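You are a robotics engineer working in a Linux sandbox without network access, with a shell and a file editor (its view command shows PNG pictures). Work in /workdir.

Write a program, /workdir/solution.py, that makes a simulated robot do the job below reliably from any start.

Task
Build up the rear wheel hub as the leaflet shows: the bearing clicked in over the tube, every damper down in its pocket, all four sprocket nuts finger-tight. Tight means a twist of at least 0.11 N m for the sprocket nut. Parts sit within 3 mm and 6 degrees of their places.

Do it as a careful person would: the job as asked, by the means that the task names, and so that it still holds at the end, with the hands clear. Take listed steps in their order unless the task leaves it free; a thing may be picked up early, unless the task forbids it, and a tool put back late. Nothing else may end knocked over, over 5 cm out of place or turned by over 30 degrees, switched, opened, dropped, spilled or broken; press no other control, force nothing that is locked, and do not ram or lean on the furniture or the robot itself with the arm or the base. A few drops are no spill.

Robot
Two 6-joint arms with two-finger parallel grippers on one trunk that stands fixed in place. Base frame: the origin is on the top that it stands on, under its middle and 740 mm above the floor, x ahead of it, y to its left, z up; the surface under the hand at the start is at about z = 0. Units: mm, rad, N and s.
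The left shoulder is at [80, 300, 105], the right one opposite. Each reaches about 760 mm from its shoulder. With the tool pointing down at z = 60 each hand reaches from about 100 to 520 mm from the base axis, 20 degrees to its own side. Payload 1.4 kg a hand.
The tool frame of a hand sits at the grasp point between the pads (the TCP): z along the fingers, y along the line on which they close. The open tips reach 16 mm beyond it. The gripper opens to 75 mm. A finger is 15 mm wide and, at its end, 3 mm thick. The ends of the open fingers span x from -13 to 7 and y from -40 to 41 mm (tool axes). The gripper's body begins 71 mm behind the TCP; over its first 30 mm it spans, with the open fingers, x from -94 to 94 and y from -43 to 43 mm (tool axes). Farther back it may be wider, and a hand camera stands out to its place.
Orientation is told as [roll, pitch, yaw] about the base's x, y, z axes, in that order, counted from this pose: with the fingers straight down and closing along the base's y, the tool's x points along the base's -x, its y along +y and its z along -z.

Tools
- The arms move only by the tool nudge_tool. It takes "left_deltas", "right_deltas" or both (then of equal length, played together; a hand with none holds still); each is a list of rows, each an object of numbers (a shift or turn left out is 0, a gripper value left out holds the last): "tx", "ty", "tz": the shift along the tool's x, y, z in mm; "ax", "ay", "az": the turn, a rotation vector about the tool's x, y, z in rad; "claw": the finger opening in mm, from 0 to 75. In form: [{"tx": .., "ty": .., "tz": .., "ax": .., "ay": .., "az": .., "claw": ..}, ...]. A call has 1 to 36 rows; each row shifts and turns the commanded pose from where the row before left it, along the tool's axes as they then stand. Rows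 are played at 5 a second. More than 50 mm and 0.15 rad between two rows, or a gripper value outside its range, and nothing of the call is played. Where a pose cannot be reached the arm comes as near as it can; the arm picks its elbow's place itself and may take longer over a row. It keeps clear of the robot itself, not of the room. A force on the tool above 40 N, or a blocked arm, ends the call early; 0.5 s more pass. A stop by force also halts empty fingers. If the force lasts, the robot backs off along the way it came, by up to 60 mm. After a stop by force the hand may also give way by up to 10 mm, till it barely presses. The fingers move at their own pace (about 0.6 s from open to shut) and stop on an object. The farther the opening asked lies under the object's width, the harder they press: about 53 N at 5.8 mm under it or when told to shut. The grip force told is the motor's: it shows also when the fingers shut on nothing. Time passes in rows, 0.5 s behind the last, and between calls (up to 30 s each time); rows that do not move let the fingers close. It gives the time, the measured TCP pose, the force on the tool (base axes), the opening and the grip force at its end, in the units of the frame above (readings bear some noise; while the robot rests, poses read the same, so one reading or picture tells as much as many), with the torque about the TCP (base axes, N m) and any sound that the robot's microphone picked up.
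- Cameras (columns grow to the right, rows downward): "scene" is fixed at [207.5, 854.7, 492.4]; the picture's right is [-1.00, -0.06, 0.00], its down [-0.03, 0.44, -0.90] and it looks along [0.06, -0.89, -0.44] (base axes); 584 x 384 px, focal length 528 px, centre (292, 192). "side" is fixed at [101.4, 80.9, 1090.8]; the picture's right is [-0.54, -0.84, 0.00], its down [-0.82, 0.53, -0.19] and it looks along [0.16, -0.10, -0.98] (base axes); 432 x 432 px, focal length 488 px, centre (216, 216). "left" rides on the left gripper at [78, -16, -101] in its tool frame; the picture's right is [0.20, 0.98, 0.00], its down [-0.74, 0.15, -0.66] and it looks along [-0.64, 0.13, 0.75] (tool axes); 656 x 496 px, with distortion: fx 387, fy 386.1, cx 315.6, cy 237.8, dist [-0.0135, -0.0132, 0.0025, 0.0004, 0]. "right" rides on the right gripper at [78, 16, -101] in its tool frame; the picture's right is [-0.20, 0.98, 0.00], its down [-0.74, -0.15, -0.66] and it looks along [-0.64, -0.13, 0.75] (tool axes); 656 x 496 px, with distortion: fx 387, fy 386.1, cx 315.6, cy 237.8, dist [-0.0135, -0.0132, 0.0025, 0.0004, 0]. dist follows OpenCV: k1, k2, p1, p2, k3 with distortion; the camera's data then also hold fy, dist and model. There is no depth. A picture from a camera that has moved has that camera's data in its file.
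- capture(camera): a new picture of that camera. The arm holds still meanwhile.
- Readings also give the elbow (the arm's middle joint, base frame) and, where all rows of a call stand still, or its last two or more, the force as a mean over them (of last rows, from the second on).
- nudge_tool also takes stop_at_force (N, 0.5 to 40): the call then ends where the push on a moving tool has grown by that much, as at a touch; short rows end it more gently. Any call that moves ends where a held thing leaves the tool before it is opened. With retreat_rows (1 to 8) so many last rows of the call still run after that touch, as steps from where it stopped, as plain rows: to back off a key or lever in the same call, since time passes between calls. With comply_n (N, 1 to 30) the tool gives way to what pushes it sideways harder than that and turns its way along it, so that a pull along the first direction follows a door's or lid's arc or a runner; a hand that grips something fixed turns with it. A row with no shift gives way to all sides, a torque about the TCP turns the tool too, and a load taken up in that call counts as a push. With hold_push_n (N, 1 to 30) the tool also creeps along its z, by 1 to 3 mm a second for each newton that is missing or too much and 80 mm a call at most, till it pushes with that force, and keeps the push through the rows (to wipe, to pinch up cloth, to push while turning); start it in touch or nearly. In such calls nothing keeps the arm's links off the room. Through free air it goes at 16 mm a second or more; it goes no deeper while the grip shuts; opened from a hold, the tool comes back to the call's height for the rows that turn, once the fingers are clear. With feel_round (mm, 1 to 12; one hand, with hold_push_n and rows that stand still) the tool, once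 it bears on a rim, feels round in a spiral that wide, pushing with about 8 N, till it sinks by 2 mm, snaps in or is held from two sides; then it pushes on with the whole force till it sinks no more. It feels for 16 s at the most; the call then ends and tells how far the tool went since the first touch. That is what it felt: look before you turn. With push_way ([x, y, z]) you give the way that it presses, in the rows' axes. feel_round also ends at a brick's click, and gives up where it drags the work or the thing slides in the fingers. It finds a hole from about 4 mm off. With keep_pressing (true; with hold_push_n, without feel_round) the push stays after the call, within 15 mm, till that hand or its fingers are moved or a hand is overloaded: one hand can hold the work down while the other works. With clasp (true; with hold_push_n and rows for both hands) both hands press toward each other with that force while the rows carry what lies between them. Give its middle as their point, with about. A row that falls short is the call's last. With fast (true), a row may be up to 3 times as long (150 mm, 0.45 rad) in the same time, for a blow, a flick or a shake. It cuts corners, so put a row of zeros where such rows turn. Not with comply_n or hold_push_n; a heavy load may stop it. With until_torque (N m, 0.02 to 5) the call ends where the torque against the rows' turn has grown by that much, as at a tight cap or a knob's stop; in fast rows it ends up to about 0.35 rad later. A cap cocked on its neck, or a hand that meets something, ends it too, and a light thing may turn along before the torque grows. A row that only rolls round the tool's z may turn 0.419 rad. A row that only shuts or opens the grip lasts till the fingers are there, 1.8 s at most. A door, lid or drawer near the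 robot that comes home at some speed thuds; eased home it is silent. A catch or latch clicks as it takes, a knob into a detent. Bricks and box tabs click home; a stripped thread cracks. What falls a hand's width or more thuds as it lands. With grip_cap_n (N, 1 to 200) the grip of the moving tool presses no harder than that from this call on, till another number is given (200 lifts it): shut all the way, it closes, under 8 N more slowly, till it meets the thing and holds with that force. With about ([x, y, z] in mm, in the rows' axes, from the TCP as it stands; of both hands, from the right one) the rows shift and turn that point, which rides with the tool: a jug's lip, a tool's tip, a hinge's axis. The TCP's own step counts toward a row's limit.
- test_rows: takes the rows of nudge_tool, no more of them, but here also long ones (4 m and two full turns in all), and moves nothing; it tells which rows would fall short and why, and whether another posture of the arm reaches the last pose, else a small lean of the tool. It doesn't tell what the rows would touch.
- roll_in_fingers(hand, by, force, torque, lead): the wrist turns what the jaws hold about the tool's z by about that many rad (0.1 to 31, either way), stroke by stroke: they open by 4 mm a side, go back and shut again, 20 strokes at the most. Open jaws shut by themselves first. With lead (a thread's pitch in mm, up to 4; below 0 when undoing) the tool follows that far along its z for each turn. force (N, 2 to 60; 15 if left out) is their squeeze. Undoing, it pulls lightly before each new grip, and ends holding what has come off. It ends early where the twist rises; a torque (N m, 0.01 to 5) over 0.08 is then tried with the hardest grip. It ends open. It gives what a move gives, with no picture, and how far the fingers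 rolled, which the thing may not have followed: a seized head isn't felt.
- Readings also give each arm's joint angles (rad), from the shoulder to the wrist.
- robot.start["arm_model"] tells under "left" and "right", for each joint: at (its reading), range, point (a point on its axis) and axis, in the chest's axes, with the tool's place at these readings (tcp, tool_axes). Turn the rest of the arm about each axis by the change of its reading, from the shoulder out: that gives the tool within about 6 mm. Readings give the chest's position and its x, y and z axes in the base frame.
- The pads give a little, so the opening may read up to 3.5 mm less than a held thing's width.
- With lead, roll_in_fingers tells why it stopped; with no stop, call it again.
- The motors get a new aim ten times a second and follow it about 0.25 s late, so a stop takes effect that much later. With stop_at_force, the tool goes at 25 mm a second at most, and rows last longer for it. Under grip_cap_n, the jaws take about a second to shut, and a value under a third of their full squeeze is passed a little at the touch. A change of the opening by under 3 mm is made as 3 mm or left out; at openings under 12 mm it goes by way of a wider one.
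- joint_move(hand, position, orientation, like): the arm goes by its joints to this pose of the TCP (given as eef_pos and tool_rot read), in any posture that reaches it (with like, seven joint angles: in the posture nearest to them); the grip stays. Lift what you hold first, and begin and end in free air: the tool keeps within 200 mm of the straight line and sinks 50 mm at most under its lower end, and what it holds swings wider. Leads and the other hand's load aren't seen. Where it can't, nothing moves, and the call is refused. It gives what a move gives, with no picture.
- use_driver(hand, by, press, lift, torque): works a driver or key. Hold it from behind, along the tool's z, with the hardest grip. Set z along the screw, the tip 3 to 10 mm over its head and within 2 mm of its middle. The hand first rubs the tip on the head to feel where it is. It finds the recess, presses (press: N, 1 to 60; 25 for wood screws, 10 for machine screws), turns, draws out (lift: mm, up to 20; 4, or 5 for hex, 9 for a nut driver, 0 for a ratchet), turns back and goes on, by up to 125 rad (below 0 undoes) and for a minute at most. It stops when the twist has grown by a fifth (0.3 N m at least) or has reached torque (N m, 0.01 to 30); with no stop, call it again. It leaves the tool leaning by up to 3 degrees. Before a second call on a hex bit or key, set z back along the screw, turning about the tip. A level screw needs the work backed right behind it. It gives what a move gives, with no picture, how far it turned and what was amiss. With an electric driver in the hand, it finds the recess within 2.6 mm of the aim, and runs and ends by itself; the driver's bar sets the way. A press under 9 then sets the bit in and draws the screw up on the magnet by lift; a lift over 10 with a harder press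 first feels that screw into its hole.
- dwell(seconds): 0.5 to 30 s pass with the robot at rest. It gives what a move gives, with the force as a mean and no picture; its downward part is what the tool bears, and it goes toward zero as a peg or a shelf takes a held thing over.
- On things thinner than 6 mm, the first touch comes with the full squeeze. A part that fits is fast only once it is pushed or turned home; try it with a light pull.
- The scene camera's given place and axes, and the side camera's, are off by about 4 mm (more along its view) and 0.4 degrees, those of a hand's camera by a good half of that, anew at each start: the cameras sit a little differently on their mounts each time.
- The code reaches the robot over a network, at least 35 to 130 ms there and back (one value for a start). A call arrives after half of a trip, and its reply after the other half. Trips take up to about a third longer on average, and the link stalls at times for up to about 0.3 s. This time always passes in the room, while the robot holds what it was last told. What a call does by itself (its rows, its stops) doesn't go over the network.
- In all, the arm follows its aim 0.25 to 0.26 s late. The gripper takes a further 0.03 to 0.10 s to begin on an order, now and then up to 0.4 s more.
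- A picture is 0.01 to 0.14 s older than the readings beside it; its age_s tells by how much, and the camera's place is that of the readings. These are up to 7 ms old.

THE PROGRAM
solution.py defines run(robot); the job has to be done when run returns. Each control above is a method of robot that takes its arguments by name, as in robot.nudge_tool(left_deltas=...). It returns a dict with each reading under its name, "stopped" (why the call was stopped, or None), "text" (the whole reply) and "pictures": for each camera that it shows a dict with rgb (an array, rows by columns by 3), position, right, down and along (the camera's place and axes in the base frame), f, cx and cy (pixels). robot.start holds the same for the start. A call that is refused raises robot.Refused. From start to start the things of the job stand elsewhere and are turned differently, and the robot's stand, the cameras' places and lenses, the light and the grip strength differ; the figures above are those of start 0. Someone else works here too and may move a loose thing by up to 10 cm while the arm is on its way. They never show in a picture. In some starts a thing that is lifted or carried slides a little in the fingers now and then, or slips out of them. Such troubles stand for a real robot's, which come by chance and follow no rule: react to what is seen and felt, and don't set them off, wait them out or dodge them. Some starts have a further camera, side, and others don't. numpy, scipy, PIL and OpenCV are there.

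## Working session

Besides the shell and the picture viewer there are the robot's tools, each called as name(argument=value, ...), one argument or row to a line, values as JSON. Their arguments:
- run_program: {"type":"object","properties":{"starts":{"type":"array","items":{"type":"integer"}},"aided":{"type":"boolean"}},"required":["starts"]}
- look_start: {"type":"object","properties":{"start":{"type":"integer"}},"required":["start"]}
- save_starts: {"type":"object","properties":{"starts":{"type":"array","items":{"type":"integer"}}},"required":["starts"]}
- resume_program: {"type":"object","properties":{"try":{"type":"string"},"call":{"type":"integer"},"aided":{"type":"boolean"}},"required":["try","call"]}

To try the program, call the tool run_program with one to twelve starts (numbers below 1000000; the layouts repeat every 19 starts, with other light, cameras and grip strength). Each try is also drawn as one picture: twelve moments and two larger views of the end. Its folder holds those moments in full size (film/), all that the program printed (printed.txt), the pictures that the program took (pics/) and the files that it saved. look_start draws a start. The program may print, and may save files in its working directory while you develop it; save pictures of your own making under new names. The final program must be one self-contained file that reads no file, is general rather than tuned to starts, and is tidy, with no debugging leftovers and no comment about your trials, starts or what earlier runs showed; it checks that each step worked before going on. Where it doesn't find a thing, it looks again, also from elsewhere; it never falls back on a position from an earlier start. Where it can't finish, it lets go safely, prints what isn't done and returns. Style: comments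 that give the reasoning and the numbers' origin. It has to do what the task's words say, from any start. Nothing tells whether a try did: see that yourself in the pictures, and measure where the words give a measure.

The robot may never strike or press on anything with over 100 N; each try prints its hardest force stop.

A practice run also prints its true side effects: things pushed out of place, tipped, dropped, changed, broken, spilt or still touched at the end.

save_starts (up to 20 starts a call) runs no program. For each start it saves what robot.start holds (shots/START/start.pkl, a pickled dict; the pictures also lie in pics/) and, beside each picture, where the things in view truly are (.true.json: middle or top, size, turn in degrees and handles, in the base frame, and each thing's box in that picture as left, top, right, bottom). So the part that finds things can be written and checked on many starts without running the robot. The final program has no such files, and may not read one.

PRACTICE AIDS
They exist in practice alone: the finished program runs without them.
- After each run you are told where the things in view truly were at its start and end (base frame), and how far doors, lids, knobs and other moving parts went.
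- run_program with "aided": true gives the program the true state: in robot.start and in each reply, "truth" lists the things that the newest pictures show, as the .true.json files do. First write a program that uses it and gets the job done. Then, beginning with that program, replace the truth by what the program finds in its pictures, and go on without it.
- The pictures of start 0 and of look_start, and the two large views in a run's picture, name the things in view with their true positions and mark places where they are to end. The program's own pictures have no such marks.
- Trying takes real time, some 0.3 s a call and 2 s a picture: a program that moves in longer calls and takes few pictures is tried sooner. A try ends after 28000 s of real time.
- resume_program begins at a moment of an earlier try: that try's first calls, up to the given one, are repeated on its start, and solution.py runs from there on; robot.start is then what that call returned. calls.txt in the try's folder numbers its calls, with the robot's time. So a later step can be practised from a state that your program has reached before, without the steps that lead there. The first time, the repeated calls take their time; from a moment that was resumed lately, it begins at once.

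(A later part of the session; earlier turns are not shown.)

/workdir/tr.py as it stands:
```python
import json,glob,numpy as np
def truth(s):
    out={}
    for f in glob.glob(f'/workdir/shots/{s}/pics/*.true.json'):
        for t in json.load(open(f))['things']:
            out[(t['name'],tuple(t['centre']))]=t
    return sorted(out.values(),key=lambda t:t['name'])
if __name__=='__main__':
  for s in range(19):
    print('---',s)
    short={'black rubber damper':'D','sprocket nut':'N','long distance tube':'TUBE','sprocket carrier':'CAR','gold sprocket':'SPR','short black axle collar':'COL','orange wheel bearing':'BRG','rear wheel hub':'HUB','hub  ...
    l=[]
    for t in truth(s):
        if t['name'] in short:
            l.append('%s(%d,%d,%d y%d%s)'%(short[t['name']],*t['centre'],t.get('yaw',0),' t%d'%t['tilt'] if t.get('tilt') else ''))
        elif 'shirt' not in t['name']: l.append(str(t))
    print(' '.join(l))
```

View /workdir/runs/002_start0/film.png

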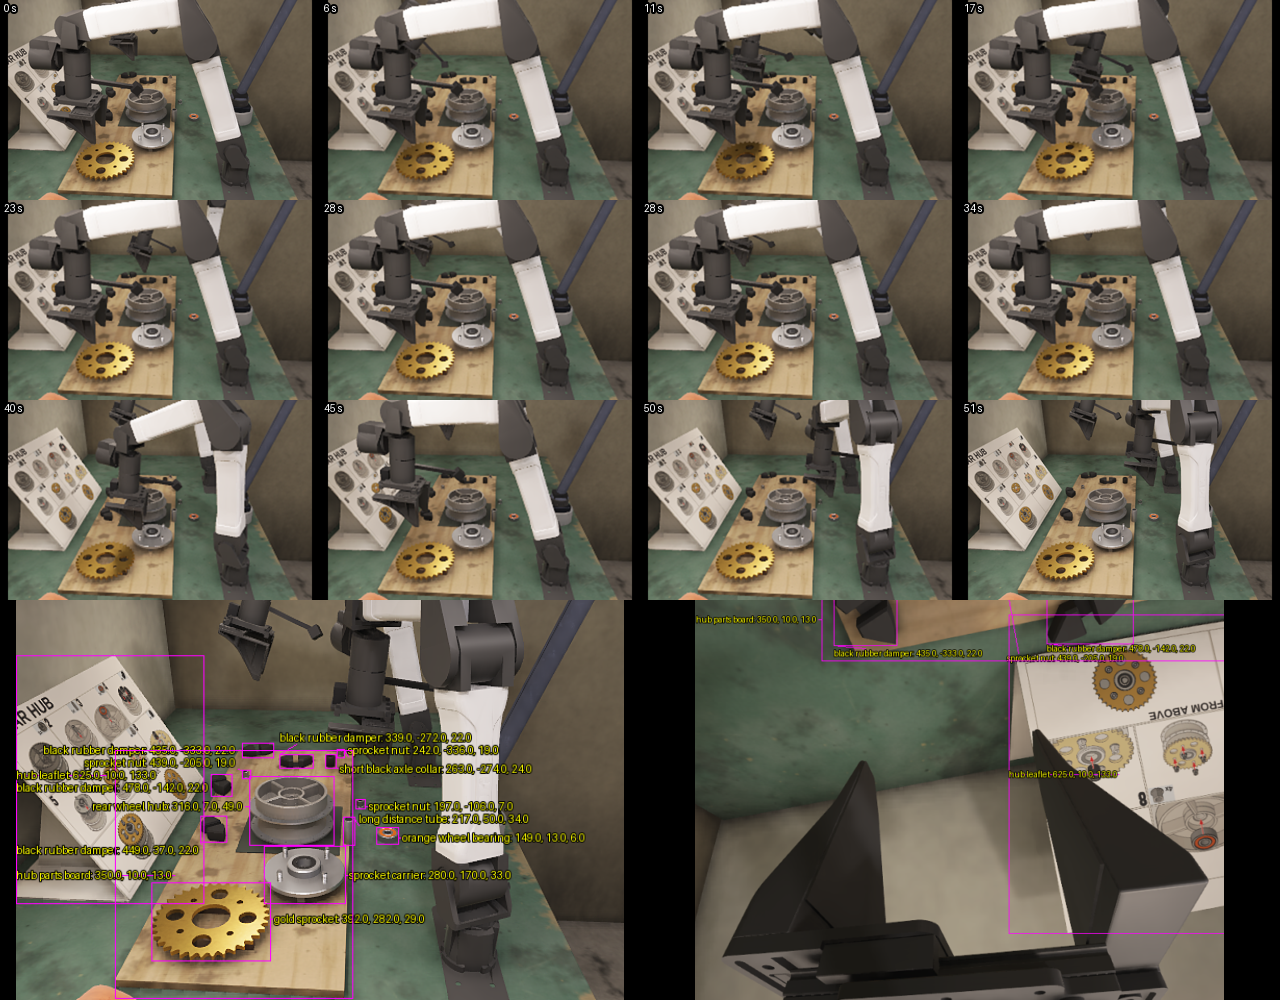

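```bash
cd /workdir; cat > mont.py <<'E'
import cv2,sys,numpy as np
def mont(out,files,cols=2,rot=False,scale=1.0,crop=None):
    ims=[]
    for f in files:
        im=cv2.imread(f) if isinstance(f,str) else f
        if crop: im=im[crop[1]:crop[3],crop[0]:crop[2]]
        if rot: im=im[::-1,::-1]
        im=np.ascontiguousarray(im)
        if scale!=1: im=cv2.resize(im,None,fx=scale,fy=scale,interpolation=cv2.INTER_CUBIC if scale>1 else cv2.INTER_AREA)
        if isinstance(f,str): cv2.putText(im,f.split('/')[-1][:-4],(3,14),0,0.5,(0,255,255),1)
        ims.append(im)
    h=max(i.shape[0] for i in ims); w=max(i.shape[1] for i in ims)
    ims=[cv2.copyMakeBorder(i,0,h-i.shape[0],0,w-i.shape[1],0) for i in ims]
    while len(ims)%cols: ims.append(np.zeros_like(ims[0]))
    cv2.imwrite(out,np.vstack([np.hstack(ims[i:i+cols]) for i in range(0,len(ims),cols)]))
E
python3 -c "
from mont import mont
d='runs/002_start0/pics/'
mont('v/a.png',[d+f'{i:03d}_right.png' for i in (12,8,3,14,10,5)],3,True)
"
```

```text
(no output)
```

View /workdir/v/a.png

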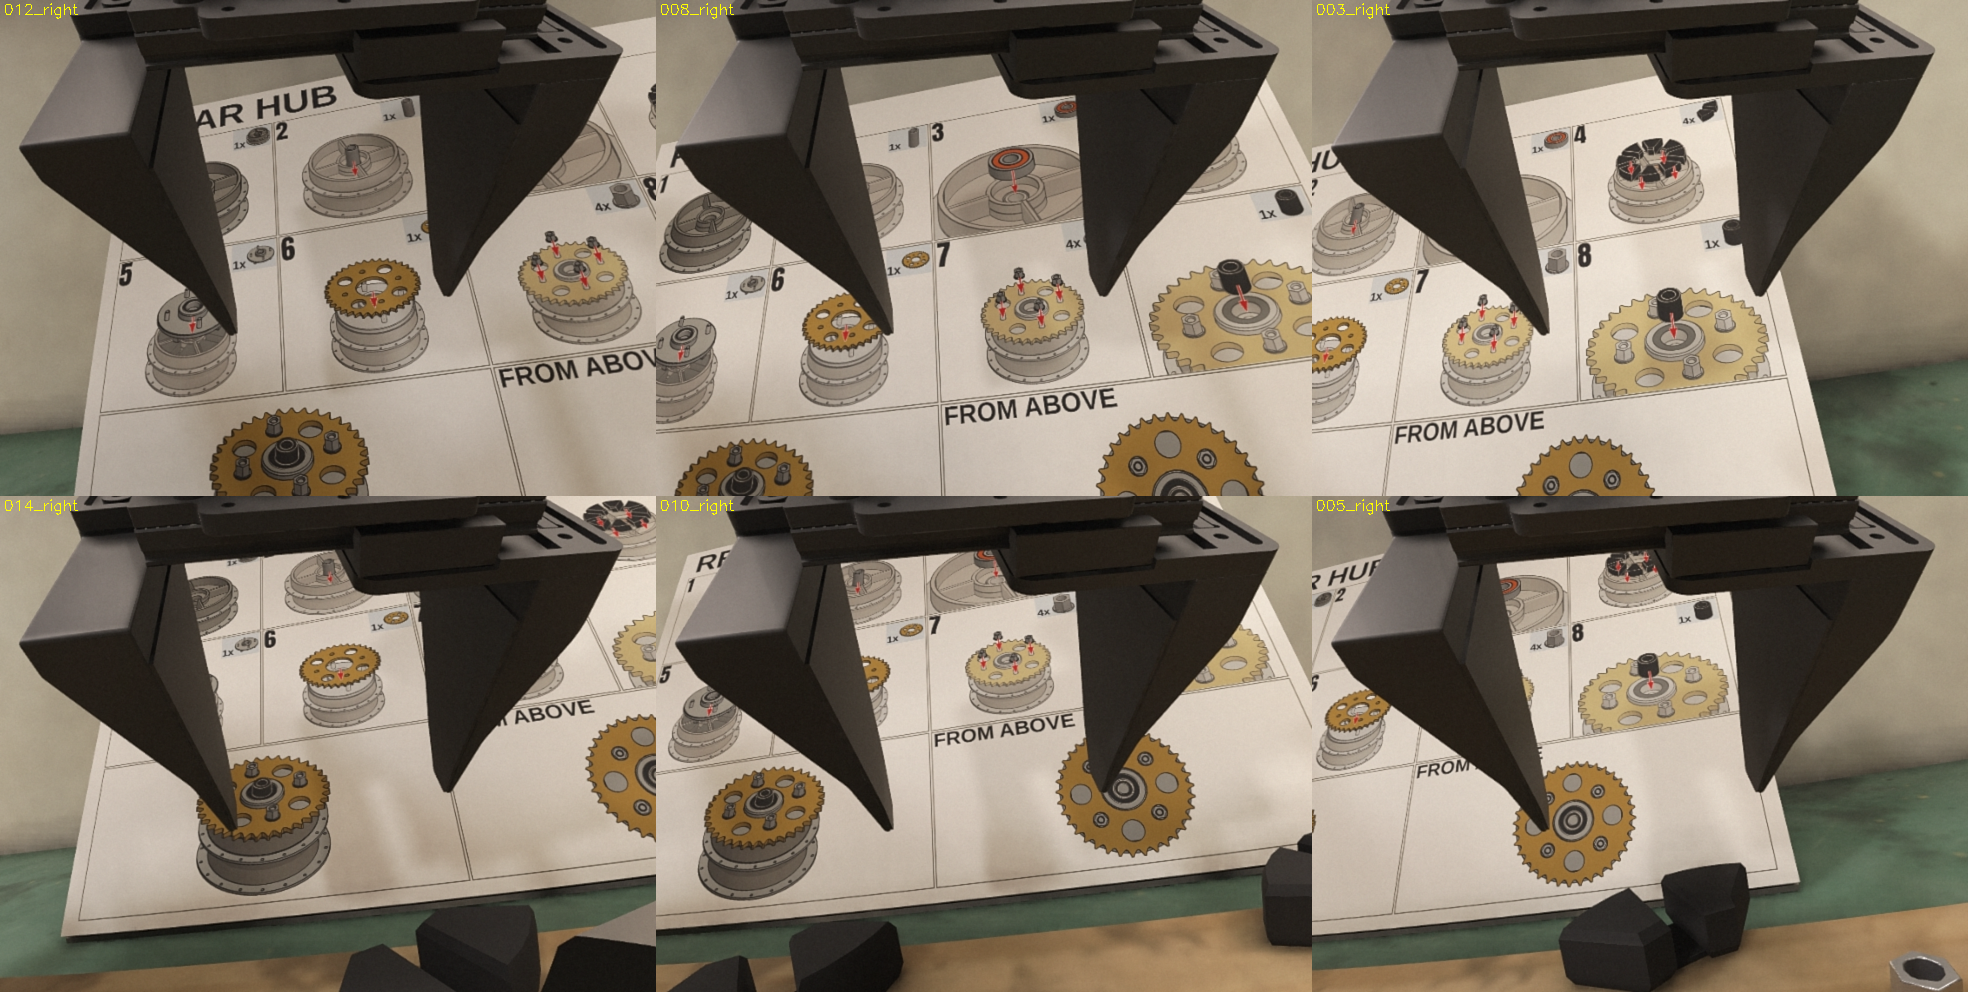

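```bash
cd /workdir; python3 -c "
from mont import mont
d='runs/002_start0/pics/'
mont('v/a.png',[d+f'{i:03d}_right.png' for i in (20,34,47)]+[d+f'{i:03d}_left.png' for i in (58,67,72)],3,True)
"
```

```text
(no output)
```

View /workdir/v/a.png

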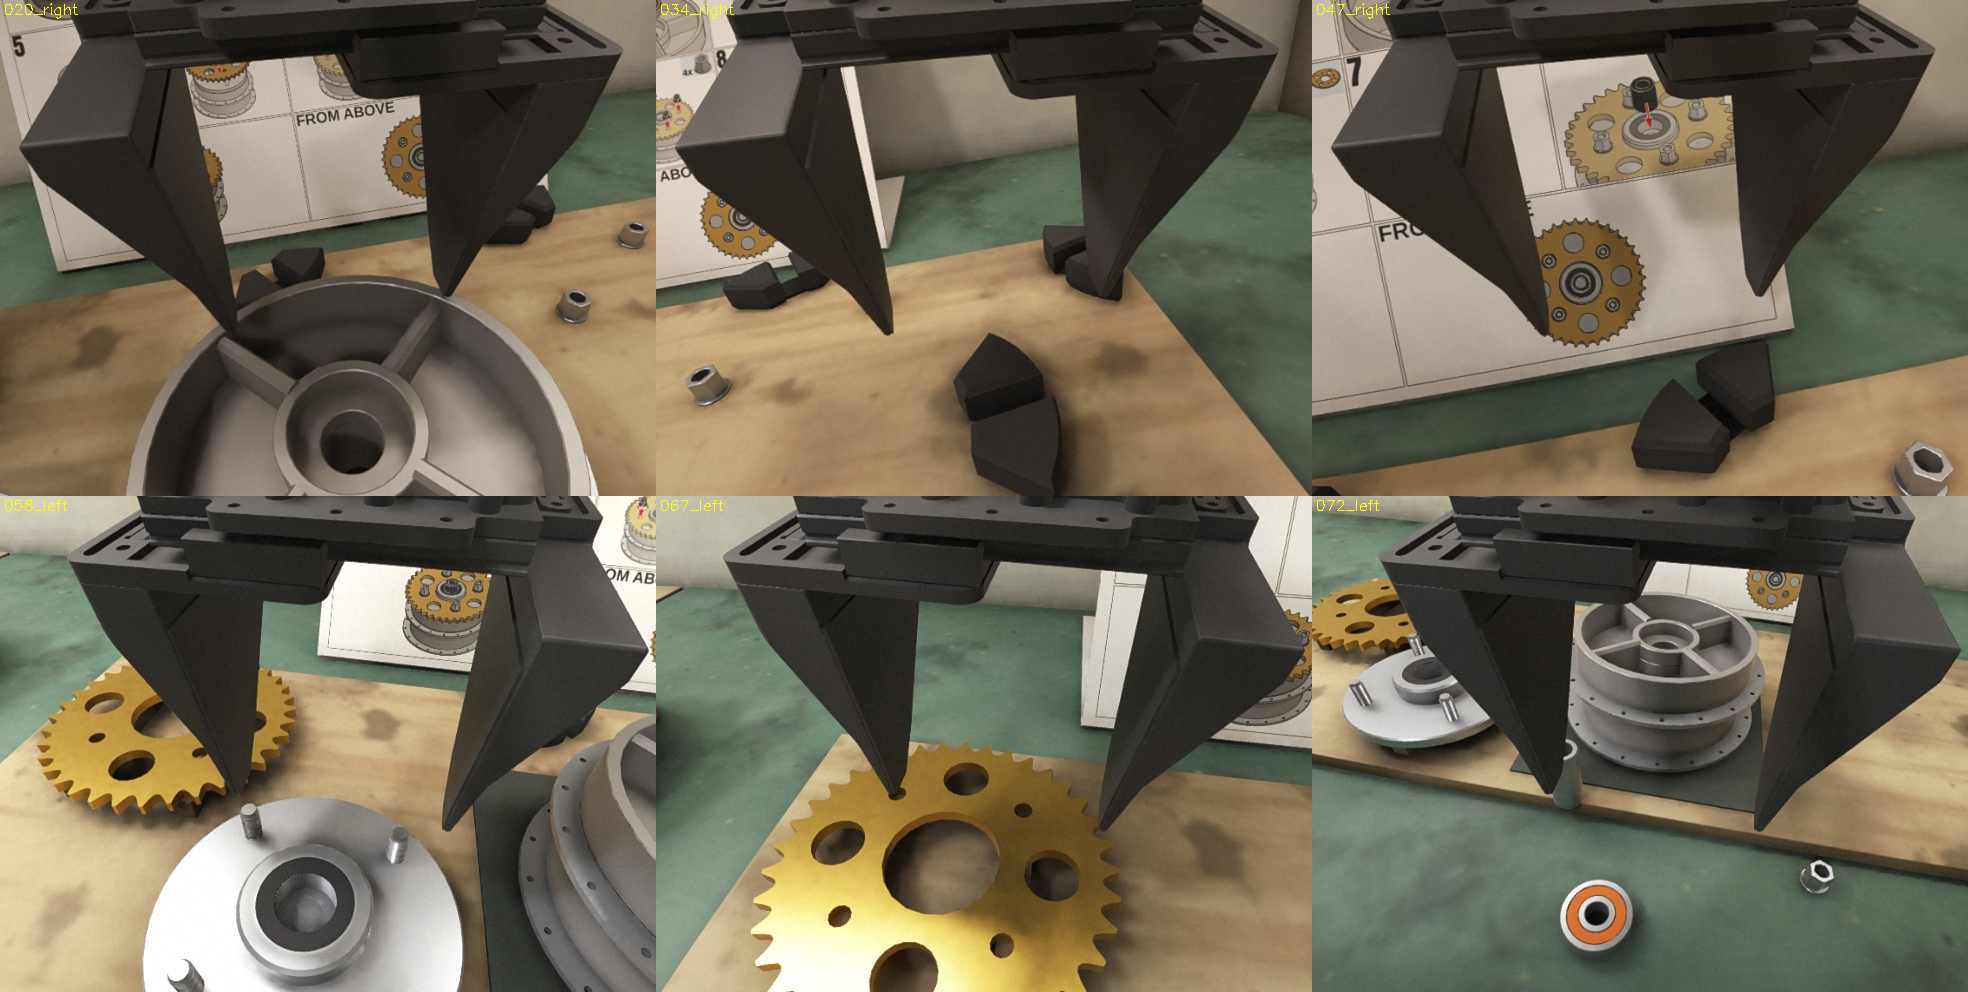

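```bash
cd /workdir
cat > base1.py <<'E'
import numpy as np, cv2, pickle
from scipy.spatial.transform import Rotation as Rot
np.set_printoptions(suppress=True,linewidth=200)
R0=np.diag([-1.,1,-1])
def rpy(r,p,y): return Rot.from_euler('xyz',[r,p,y]).as_matrix()@R0
def rv(v): return Rot.from_rotvec(v).as_matrix()
def Rx(a): c,s=np.cos(a),np.sin(a); return np.array([[1,0,0],[0,c,-s],[0,s,c]])
def Ry(a): c,s=np.cos(a),np.sin(a); return np.array([[c,0,s],[0,1,0],[-s,0,c]])
def Rz(a): c,s=np.cos(a),np.sin(a); return np.array([[c,-s,0],[s,c,0],[0,0,1]])
LO=np.array([-2.58,-1.535,0.035,-1.535,-1.535,-2.059]); HI=np.array([2.58,2.059,3.054,1.535,1.535,2.059])
UP,FORE,BEND,WR,TZ,TX=264.0,252.24,0.2402,74.1,166.2,44.2
def q6(side,q):
    return np.array([-side*q[0],q[1],q[3],q[4],side*(q[5]-np.pi/2),side*q[6]])
def fk(side,q):
    A=Rz(q[0]); a=q[1]; b=a+q[2]-BEND; c=a+q[2]+q[3]
    W=np.array([60,300*side,105.])+A@np.array([20+UP*np.sin(a)+FORE*np.sin(b)+WR*np.sin(c),0,UP*np.cos(a)+FORE*np.cos(b)+WR*np.cos(c)])
    R=A@Ry(c-np.pi)@Rx(q[4])@Rz(q[5])@R0
    return W+R@[TX,0,TZ],R
def ik(side,p,R):
    W=np.array(p)-R@[TX,0,TZ]-[60,300*side,105.]
    q0=np.arctan2(W[1],W[0]); M=Rz(-q0)@R@R0
    q4=-np.arcsin(np.clip(M[1,2],-1,1)); pit=np.arctan2(M[0,2],M[2,2]); q5=np.arctan2(M[1,0],M[1,1])
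    c=pit+np.pi; r=np.hypot(W[0],W[1])-20-WR*np.sin(c); z=W[2]-WR*np.cos(c)
    k=(r*r+z*z-UP**2-FORE**2)/(2*UP*FORE)
    if abs(k)>1: return None
    e=np.arccos(k); a=np.arctan2(r,z)-np.arctan2(FORE*np.sin(e),UP+FORE*np.cos(e))
    return np.array([q0,a,e+BEND,c-a-e-BEND,q4,q5])
def ok(q,m=0.02): return q is not None and np.all(q>LO+m) and np.all(q<HI-m) and q[2]>0.35
class Arm:
    def __init__(s,robot,hand):
        s.robot=robot; s.hand=hand; s.side=1 if hand=='left' else -1; s.take(robot.start); s.cp=s.p.copy(); s.cR=s.R.copy(); s.log=[]
    def take(s,r):
        s.r=r; h=s.hand
        s.p=np.array(r[h+'_eef_pos'],float); s.R=rpy(*r[h+'_tool_rot']); s.q=q6(s.side,r[h+'_joint angles'])
        s.F=np.array(r[h+'_contact_force']); s.T=np.array(r[h+'_ft_torque']); s.w=r[h+'_gripper_width']
    def play(s,poses,claw=None,show=True,**kw):
        rows=[]; p,R=s.cp,s.cR
        for p1,R1 in poses:
            t=R.T@(p1-p); a=Rot.from_matrix(R.T@R1).as_rotvec()
            rows.append({k:float(v) for k,v in zip(('tx','ty','tz','ax','ay','az'),[*t,*a])}); p,R=p1,R1
        if claw is not None: rows[0]['claw']=claw
        for i in range(0,len(rows),36):
            r=s.robot.nudge_tool(**{s.hand+'_deltas':rows[i:i+36]},**kw)
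        s.cp,s.cR=np.array(p,float),R; s.take(r)
        if r['stopped'] or 'out of reach' in r['text']:
            print('!!',r['stopped'],[l for l in r['text'].split('\n') if 'reach' in l]); s.cp,s.cR=s.p.copy(),s.R.copy()
        s.log.append(dict(cp=s.cp,cR=s.cR,p=s.p,R=s.R,q=s.q,F=s.F,T=s.T,t=r['time_s']))
        if show: print(s.hand[0],r['time_s'],'cmd',s.cp.round(1),'err',(s.p-s.cp).round(1),'rot',np.degrees(Rot.from_matrix(s.R@s.cR.T).as_rotvec()).round(1),'F',s.F,'dq',((s.q-ik(s.side,s.cp,s.cR))*1000).round(0))
        return r
    def line(s,p,R=None,step=40,**kw):
        R=s.cR if R is None else R; p=np.array(p,float); v=Rot.from_matrix(s.cR.T@R).as_rotvec()
        n=max(1,int(np.ceil(max(np.linalg.norm(p-s.cp)/step,np.linalg.norm(v)/0.13))))
        return s.play([(s.cp+(p-s.cp)*i/n,s.cR@rv(v*i/n)) for i in range(1,n+1)],**kw)
    def goq(s,q,**kw):
        q0=ik(s.side,s.cp,s.cR); n=1
        while True:
            P=[fk(s.side,q0+(q-q0)*i/n) for i in range(n+1)]
            if all(np.linalg.norm(a[0]-b[0])<42 and Rot.from_matrix(a[1].T@b[1]).magnitude()<0.14 for a,b in zip(P,P[1:])): break
            n+=1
        return s.play(P[1:],**kw)
def lean(side,p,yaw,tilt):
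    az=np.arctan2(p[1]-300*side,p[0]-60)
    return rv(-tilt*np.array([-np.sin(az),np.cos(az),0]))@Rz(az+yaw)@R0
E
python3 -c "
from base1 import *
for s in (0,5,17):
  d=pickle.load(open(f'shots/{s}/start.pkl','rb'))
  for h,side in (('left',1),('right',-1)):
    m=d['arm_model'][h]; q=q6(side,m['at']); p,R=fk(side,q)
    print(p-m['tcp']-[0,0,105], np.degrees(Rot.from_matrix(R@np.array(m['tool_axes'])).as_rotvec()), ik(side,p,R)-q, p-d[h+'_eef_pos'])
for r in range(120,560,30):
    o=[]
    for tilt in (-0.1,0,0.1,0.2,0.35):
      for yaw in (0,1.57):
        zs=[z for z in range(0,400,2) if ok(ik(1,[60+r,300,z],lean(1,[60+r,300,z],yaw,tilt)))]
        o.append((min(zs),max(zs)) if zs else None)
    print(r,o)
"

```

```text
[-0.24059468  0.00002282  0.00075993] [ 0.00362485  0.00423323 -0.00167628] [-0.  0. -0.  0. -0.  0.] [-0.44059468 -0.09997718  0.20075993]
[-0.25763276 -0.01317344  0.01077821] [-0.00174898  0.00083048  0.00003086] [ 0.  0. -0.  0. -0. -0.] [-0.25763276 -0.11317344  0.01077821]
[-0.22005094 -0.03746247  0.02777746] [-0.00152715 -0.00577863 -0.00765893] [-0.  0. -0.  0.  0.  0.] [-0.12005094 -0.03746247 -0.07222254]
[-0.22406818 -0.01862694 -0.05503064] [ 0.00369089  0.01090054 -0.00251086] [ 0. -0.  0. -0.  0. -0.] [-0.32406818 -0.01862694 -0.15503064]
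[-0.18004705  0.03465266 -0.0355219 ] [0.00051506 0.0017348  0.00056066] [ 0. -0.  0.  0. -0. -0.] [ 0.01995295 -0.16534734 -0.0355219 ]
[-0.26377333 -0.00079813 -0.07381994] [ 0.00144319  0.00754855 -0.00011413] [-0.  0. -0.  0.  0.  0.] [-0.36377333 -0.10079813 -0.17381994]
120 [(0, 142), (0, 122), (0, 152), (0, 134), (0, 166), (0, 146), (0, 180), (0, 158), (0, 204), (0, 176)]
150 [(0, 150), (0, 134), (0, 164), (0, 150), (0, 178), (0, 164), (0, 196), (0, 182), (0, 222), (0, 208)]
180 [(0, 154), (0, 144), (0, 170), (0, 160), (0, 188), (0, 180), (0, 206), (0, 198), (0, 236), (0, 230)]
210 [(0, 154), (0, 148), (0, 174), (0, 168), (0, 194), (0, 190), (0, 214), (0, 212), (0, 246), (0, 246)]
240 [(0, 152), (0, 150), (0, 174), (0, 172), (0, 196), (0, 196), (0, 218), (0, 220), (0, 252), (0, 258)]
270 [(0, 146), (0, 150), (0, 170), (0, 174), (0, 194), (0, 200), (0, 218), (0, 224), (0, 256), (0, 266)]
300 [(0, 136), (0, 144), (0, 162), (0, 172), (0, 188), (0, 198), (0, 214), (0, 226), (0, 254), (0, 268)]
330 [(0, 122), (0, 136), (0, 152), (0, 166), (0, 180), (0, 196), (0, 208), (0, 224), (0, 250), (0, 270)]
360 [(0, 104), (0, 124), (0, 136), (0, 156), (0, 168), (0, 188), (0, 198), (0, 220), (0, 242), (0, 266)]
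390 [(0, 78), (0, 106), (0, 116), (0, 142), (0, 150), (0, 178), (0, 184), (0, 210), (0, 230), (0, 260)]
420 [(0, 42), (0, 84), (0, 86), (0, 124), (0, 126), (0, 162), (0, 162), (0, 198), (0, 214), (0, 250)]
450 [None, (0, 52), (0, 46), (0, 100), (0, 94), (0, 140), (0, 136), (0, 180), (0, 192), (0, 234)]
480 [None, (0, 8), None, (0, 64), (0, 46), (0, 112), (0, 98), (0, 156), (0, 162), (0, 214)]
510 [None, None, None, (0, 10), None, (0, 72), (0, 32), (0, 122), (0, 116), (0, 186)]
540 [None, None, None, None, None, None, None, (0, 70), (0, 54), (0, 148)]
```

```bash
cd /workdir; cp base1.py solution.py; cat >> solution.py <<'E'
def run(robot):
    L=Arm(robot,'left'); R=Arm(robot,'right')
    T={t['name']:t for t in robot.start['truth']}
    hub=np.array(T['rear wheel hub']['centre']); shots=[]
    rng=np.random.default_rng(1)
    def shoot(A,tag):
        r=robot.capture(camera=A.hand); A.take(r)
        shots.append(dict(tag=tag,hand=A.hand,pic=r['pictures'][A.hand],p=A.p,R=A.R,q=A.q,truth=r.get('truth'),w=A.w,F=A.F,T=A.T))
    for A in (R,L):
        home=ik(A.side,[330,300*A.side,190],lean(A.side,[330,300*A.side,190],0,0.2))
        A.goq(home)
        n=0
        for yaw,tilt,z in ((0,.25,150),(0,.1,125),(1.0,.2,150),(1.7,.1,135),(1.7,0,115),(1.7,0.25,170),(0,.4,190),(-1.0,.2,150),(-1.7,.1,135),(-1.7,0,115),(-1.7,0.3,190),(0,0.3,130)):
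            p=np.array([hub[0],hub[1],z]); Rr=lean(A.side,p,yaw,tilt)
            p=p-Rr[:,0]*15*np.array([1,1,0])-Rr[:,2]*np.array([1,1,0])*(z-84)
            q=ik(A.side,p,Rr)
            if not ok(q): print('skip',yaw,tilt,z); continue
            A.goq(q); shoot(A,'hub')
        A.goq(home)
        if A is L:
            for name,z0 in (('sprocket carrier',53),('gold sprocket',32)):
                c=np.array(T[name]['centre'])
                for yaw,tilt,z in ((0,.2,130),(0,0,110),(0,0,75),(1.0,0,110),(1.8,0,110),(-1,0,110),(-1.8,0,110),(0,-0.2,100)):
                    if name[0]=='s' and z<120 and abs(yaw)>0.5: z=125
                    p=np.array([c[0],c[1],z]); Rr=lean(A.side,p,yaw,tilt)
                    p=p-Rr[:,0]*15*np.array([1,1,0])-Rr[:,2]*np.array([1,1,0])*(z-z0)
                    q=ik(A.side,p,Rr)
                    if not ok(q): print('skip',yaw,tilt,z); continue
                    A.goq(q); shoot(A,name)
            p=np.array([c[0],c[1],90.]); A.goq(ik(1,p,lean(1,p,0,0)))
            for ax in range(3):
                for d in [1.5]*5+[-1.5]*6:
                    A.line(A.cp+np.eye(3)[ax]*d)
                    if d<0 and ax==0 or ax==2: shoot(A,'step')
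            A.goq(home)
    pickle.dump(dict(shots=shots,L=L.log,R=R.log),open('data.pkl','wb'))
E
```

```text
(no output)
```

run_program(
  starts=[0,1],
  aided=true,
)

```text
start 0: the program crashed; ended at 4 s after 3 calls; force stops 0; side effects: none; picture: runs/003_start0/film.png
truly, at the start (base frame, mm): long distance tube middle [217.0, 50.0, 34.0], turned -81.0 degrees; black rubber damper middle [478.0, -142.0, 22.0], turned 29.0 degrees; black rubber damper middle [449.0, 37.0, 22.0], turned -144.0 degrees; black rubber damper middle [339.0, -272.0, 22.0], turned -81.0 degrees; black rubber damper middle [435.0, -333.0, 22.0], turned 110.0 degrees; sprocket carrier middle [280.0, 170.0, 33.0], turned -90.0 degrees; gold sprocket middle [392.0, 282.0, 29.0], turned -90.0 degrees; short black axle collar middle [263.0, -274.0, 24.0], turned -95.0 degrees; orange wheel bearing middle [149.0, 13.0, 6.0], turned -129.0 degrees; sprocket nut middle [390.0, -129.0, 19.0], turned 40.0 degrees; sprocket nut middle [439.0, -205.0, 19.0], turned 172.0 degrees; sprocket nut middle [197.0, -106.0, 7.0], turned -58.0 degrees; sprocket nut middle [242.0, -336.0, 19.0], turned 88.0 degrees; orange shop t-shirt middle [408.0, 583.0, 44.0], its own corners (two of the hem, then the upper outer ends) [[400.0, 677.0, 3.0], [426.0, 573.0, 2.0], [279.0, 664.0, 12.0], [467.0, 652.0, 1.0]], the middle of its top edge [376.0, 473.0, 5.0], 12% lying open; rear wheel hub middle [315.0, 10.0, 49.0], turned -90.0 degrees; hub parts board middle [350.0, 10.0, 13.0], turned -90.0 degrees
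truly, at the end (base frame, mm): long distance tube middle [217.0, 50.0, 34.0], turned -81.0 degrees; black rubber damper middle [478.0, -142.0, 22.0], turned 29.0 degrees; black rubber damper middle [449.0, 37.0, 22.0], turned -144.0 degrees; black rubber damper middle [339.0, -272.0, 22.0], turned -81.0 degrees; black rubber damper middle [435.0, -333.0, 22.0], turned 110.0 degrees; sprocket carrier middle [280.0, 170.0, 33.0], turned -90.0 degrees; gold sprocket middle [392.0, 282.0, 29.0], turned -90.0 degrees; short black axle collar middle [263.0, -274.0, 24.0], turned -95.0 degrees; orange wheel bearing middle [149.0, 13.0, 6.0], turned -129.0 degrees; sprocket nut middle [390.0, -129.0, 19.0], turned 40.0 degrees; sprocket nut middle [439.0, -205.0, 19.0], turned 172.0 degrees; sprocket nut middle [197.0, -106.0, 7.0], turned -58.0 degrees; sprocket nut middle [242.0, -336.0, 19.0], turned 88.0 degrees; rear wheel hub middle [315.0, 10.0, 49.0], turned -90.0 degrees; hub parts board middle [350.0, 10.0, 13.0], turned -90.0 degrees; orange shop t-shirt middle [408.0, 583.0, 44.0], its own corners (two of the hem, then the upper outer ends) [[400.0, 677.0, 3.0], [426.0, 573.0, 2.0], [279.0, 664.0, 12.0], [467.0, 652.0, 1.0]], the middle of its top edge [376.0, 473.0, 5.0], 12% lying open
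r 1.2 cmd [ 330. -300.  190.] err [-0.6  0.  -0. ] rot [ 0.1  0.3 -0.3] F [4.1 0.  3.5] dq [-2.  2. -1.  4.  2. -2.]
r 3.6 cmd [313.9   8.6 150. ] err [-1.  -1.3  0.8] rot [-0.2 -0.  -0.1] F [-5.8 -5.4 -3.7] dq [ 1. -6.  6.  1. -2. -2.]
Traceback (most recent call last):
  File "solution.py", line 81, in run
    A.goq(q); shoot(A,'hub')
              ~~~~~^^^^^^^^^
  File "solution.py", line 70, in shoot
    r=robot.capture(camera=A.hand); A.take(r)
                                    ~~~~~~^^^
  File "solution.py", line 34, in take
    s.p=np.array(r[h+'_eef_pos'],float); s.R=rpy(*r[h+'_tool_rot']); s.q=q6(s.side,r[h+'_joint angles'])
                 ~^^^^^^^^^^^^^^
KeyError: 'right_eef_pos'

start 1: the program crashed; ended at 4 s after 3 calls; force stops 0; side effects: none; picture: runs/003_start1/film.png
truly, at the start (base frame, mm): long distance tube middle [185.0, -19.0, 22.0], turned -82.0 degrees; black rubber damper middle [463.0, 2.0, 22.0], turned 144.0 degrees; black rubber damper middle [430.0, -95.0, 22.0], turned -2.0 degrees; black rubber damper middle [328.0, -197.0, 22.0], turned 109.0 degrees; black rubber damper middle [256.0, -323.0, 17.0], turned -67.0 degrees; sprocket carrier middle [280.0, 220.0, 33.0], turned -90.0 degrees; gold sprocket middle [392.0, 332.0, 29.0], turned -90.0 degrees; short black axle collar middle [180.0, -202.0, 12.0], turned 69.0 degrees; orange wheel bearing middle [148.0, -94.0, 6.0], turned -161.0 degrees; sprocket nut middle [319.0, -135.0, 19.0], turned 179.0 degrees; sprocket nut middle [377.0, -51.0, 19.0], turned -150.0 degrees; sprocket nut middle [203.0, 97.0, 7.0], turned -133.0 degrees; sprocket nut middle [417.0, -330.0, 7.0], turned -48.0 degrees; rear wheel hub middle [315.0, 60.0, 49.0],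 turned -90.0 degrees; hub parts board middle [350.0, 60.0, 13.0], turned -90.0 degrees; orange shop t-shirt middle [408.0, 633.0, 44.0], its own corners (two of the hem, then the upper outer ends) [[400.0, 727.0, 3.0], [426.0, 623.0, 2.0], [279.0, 714.0, 12.0], [467.0, 702.0, 1.0]], the middle of its top edge [376.0, 523.0, 5.0], 12% lying open
truly, at the end (base frame, mm): long distance tube middle [185.0, -19.0, 22.0], turned -82.0 degrees; black rubber damper middle [463.0, 2.0, 22.0], turned 144.0 degrees; black rubber damper middle [430.0, -95.0, 22.0], turned -2.0 degrees; black rubber damper middle [328.0, -197.0, 22.0], turned 109.0 degrees; black rubber damper middle [256.0, -323.0, 17.0], turned -67.0 degrees; sprocket carrier middle [280.0, 220.0, 33.0], turned -90.0 degrees; gold sprocket middle [392.0, 332.0, 29.0], turned -90.0 degrees; short black axle collar middle [180.0, -202.0, 12.0], turned 69.0 degrees; orange wheel bearing middle [148.0, -94.0, 6.0], turned -161.0 degrees; sprocket nut middle [319.0, -135.0, 19.0], turned 179.0 degrees; sprocket nut middle [377.0, -51.0, 19.0], turned -150.0 degrees; sprocket nut middle [203.0, 97.0, 7.0], turned -133.0 degrees; sprocket nut middle [417.0, -330.0, 7.0], turned -48.0 degrees; rear wheel hub middle [315.0, 60.0, 49.0], turned -90.0 degrees; hub parts board middle [350.0, 60.0, 13.0], turned -90.0 degrees; hub leaflet middle [623.0, -9.0, 133.0], turned -88.0 degrees
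r 1.2 cmd [ 330. -300.  190.] err [-1.3  1.3 -0.7] rot [0.2 0.3 0. ] F [4.4 0.9 2.9] dq [ 2. -2.  6.  1.  2. -3.]
r 4.0 cmd [314.   58.5 150. ] err [-1.   0.4  0.3] rot [0.1 0.2 0.1] F [-5.8 -7.5 -3.9] dq [ 2. -1.  2.  0.  2. -2.]
Traceback (most recent call last):
  File "solution.py", line 81, in run
    A.goq(q); shoot(A,'hub')
              ~~~~~^^^^^^^^^
  File "solution.py", line 70, in shoot
    r=robot.capture(camera=A.hand); A.take(r)
                                    ~~~~~~^^^
  File "solution.py", line 34, in take
    s.p=np.array(r[h+'_eef_pos'],float); s.R=rpy(*r[h+'_tool_rot']); s.q=q6(s.side,r[h+'_joint angles'])
                 ~^^^^^^^^^^^^^^
KeyError: 'right_eef_pos'
```

```bash
cd /workdir; ls runs; cat runs/*3_start0/printed.txt | cut -c1-190
```

```text
002_start0
003_start0
003_start1
r 1.2 cmd [ 330. -300.  190.] err [-0.6  0.  -0. ] rot [ 0.1  0.3 -0.3] F [4.1 0.  3.5] dq [-2.  2. -1.  4.  2. -2.]
r 3.6 cmd [313.9   8.6 150. ] err [-1.  -1.3  0.8] rot [-0.2 -0.  -0.1] F [-5.8 -5.4 -3.7] dq [ 1. -6.  6.  1. -2. -2.]
Traceback (most recent call last):
  File "solution.py", line 81, in run
    A.goq(q); shoot(A,'hub')
              ~~~~~^^^^^^^^^
  File "solution.py", line 70, in shoot
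    r=robot.capture(camera=A.hand); A.take(r)
                                    ~~~~~~^^^
  File "solution.py", line 34, in take
    s.p=np.array(r[h+'_eef_pos'],float); s.R=rpy(*r[h+'_tool_rot']); s.q=q6(s.side,r[h+'_joint angles'])
                 ~^^^^^^^^^^^^^^
KeyError: 'right_eef_pos'
```

```bash
cd /workdir; sed -i "s/r=robot.capture(camera=A.hand); A.take(r)/r=robot.capture(camera=A.hand)/" solution.py; cp solution.py exp_cal.py
```

```text
(no output)
```

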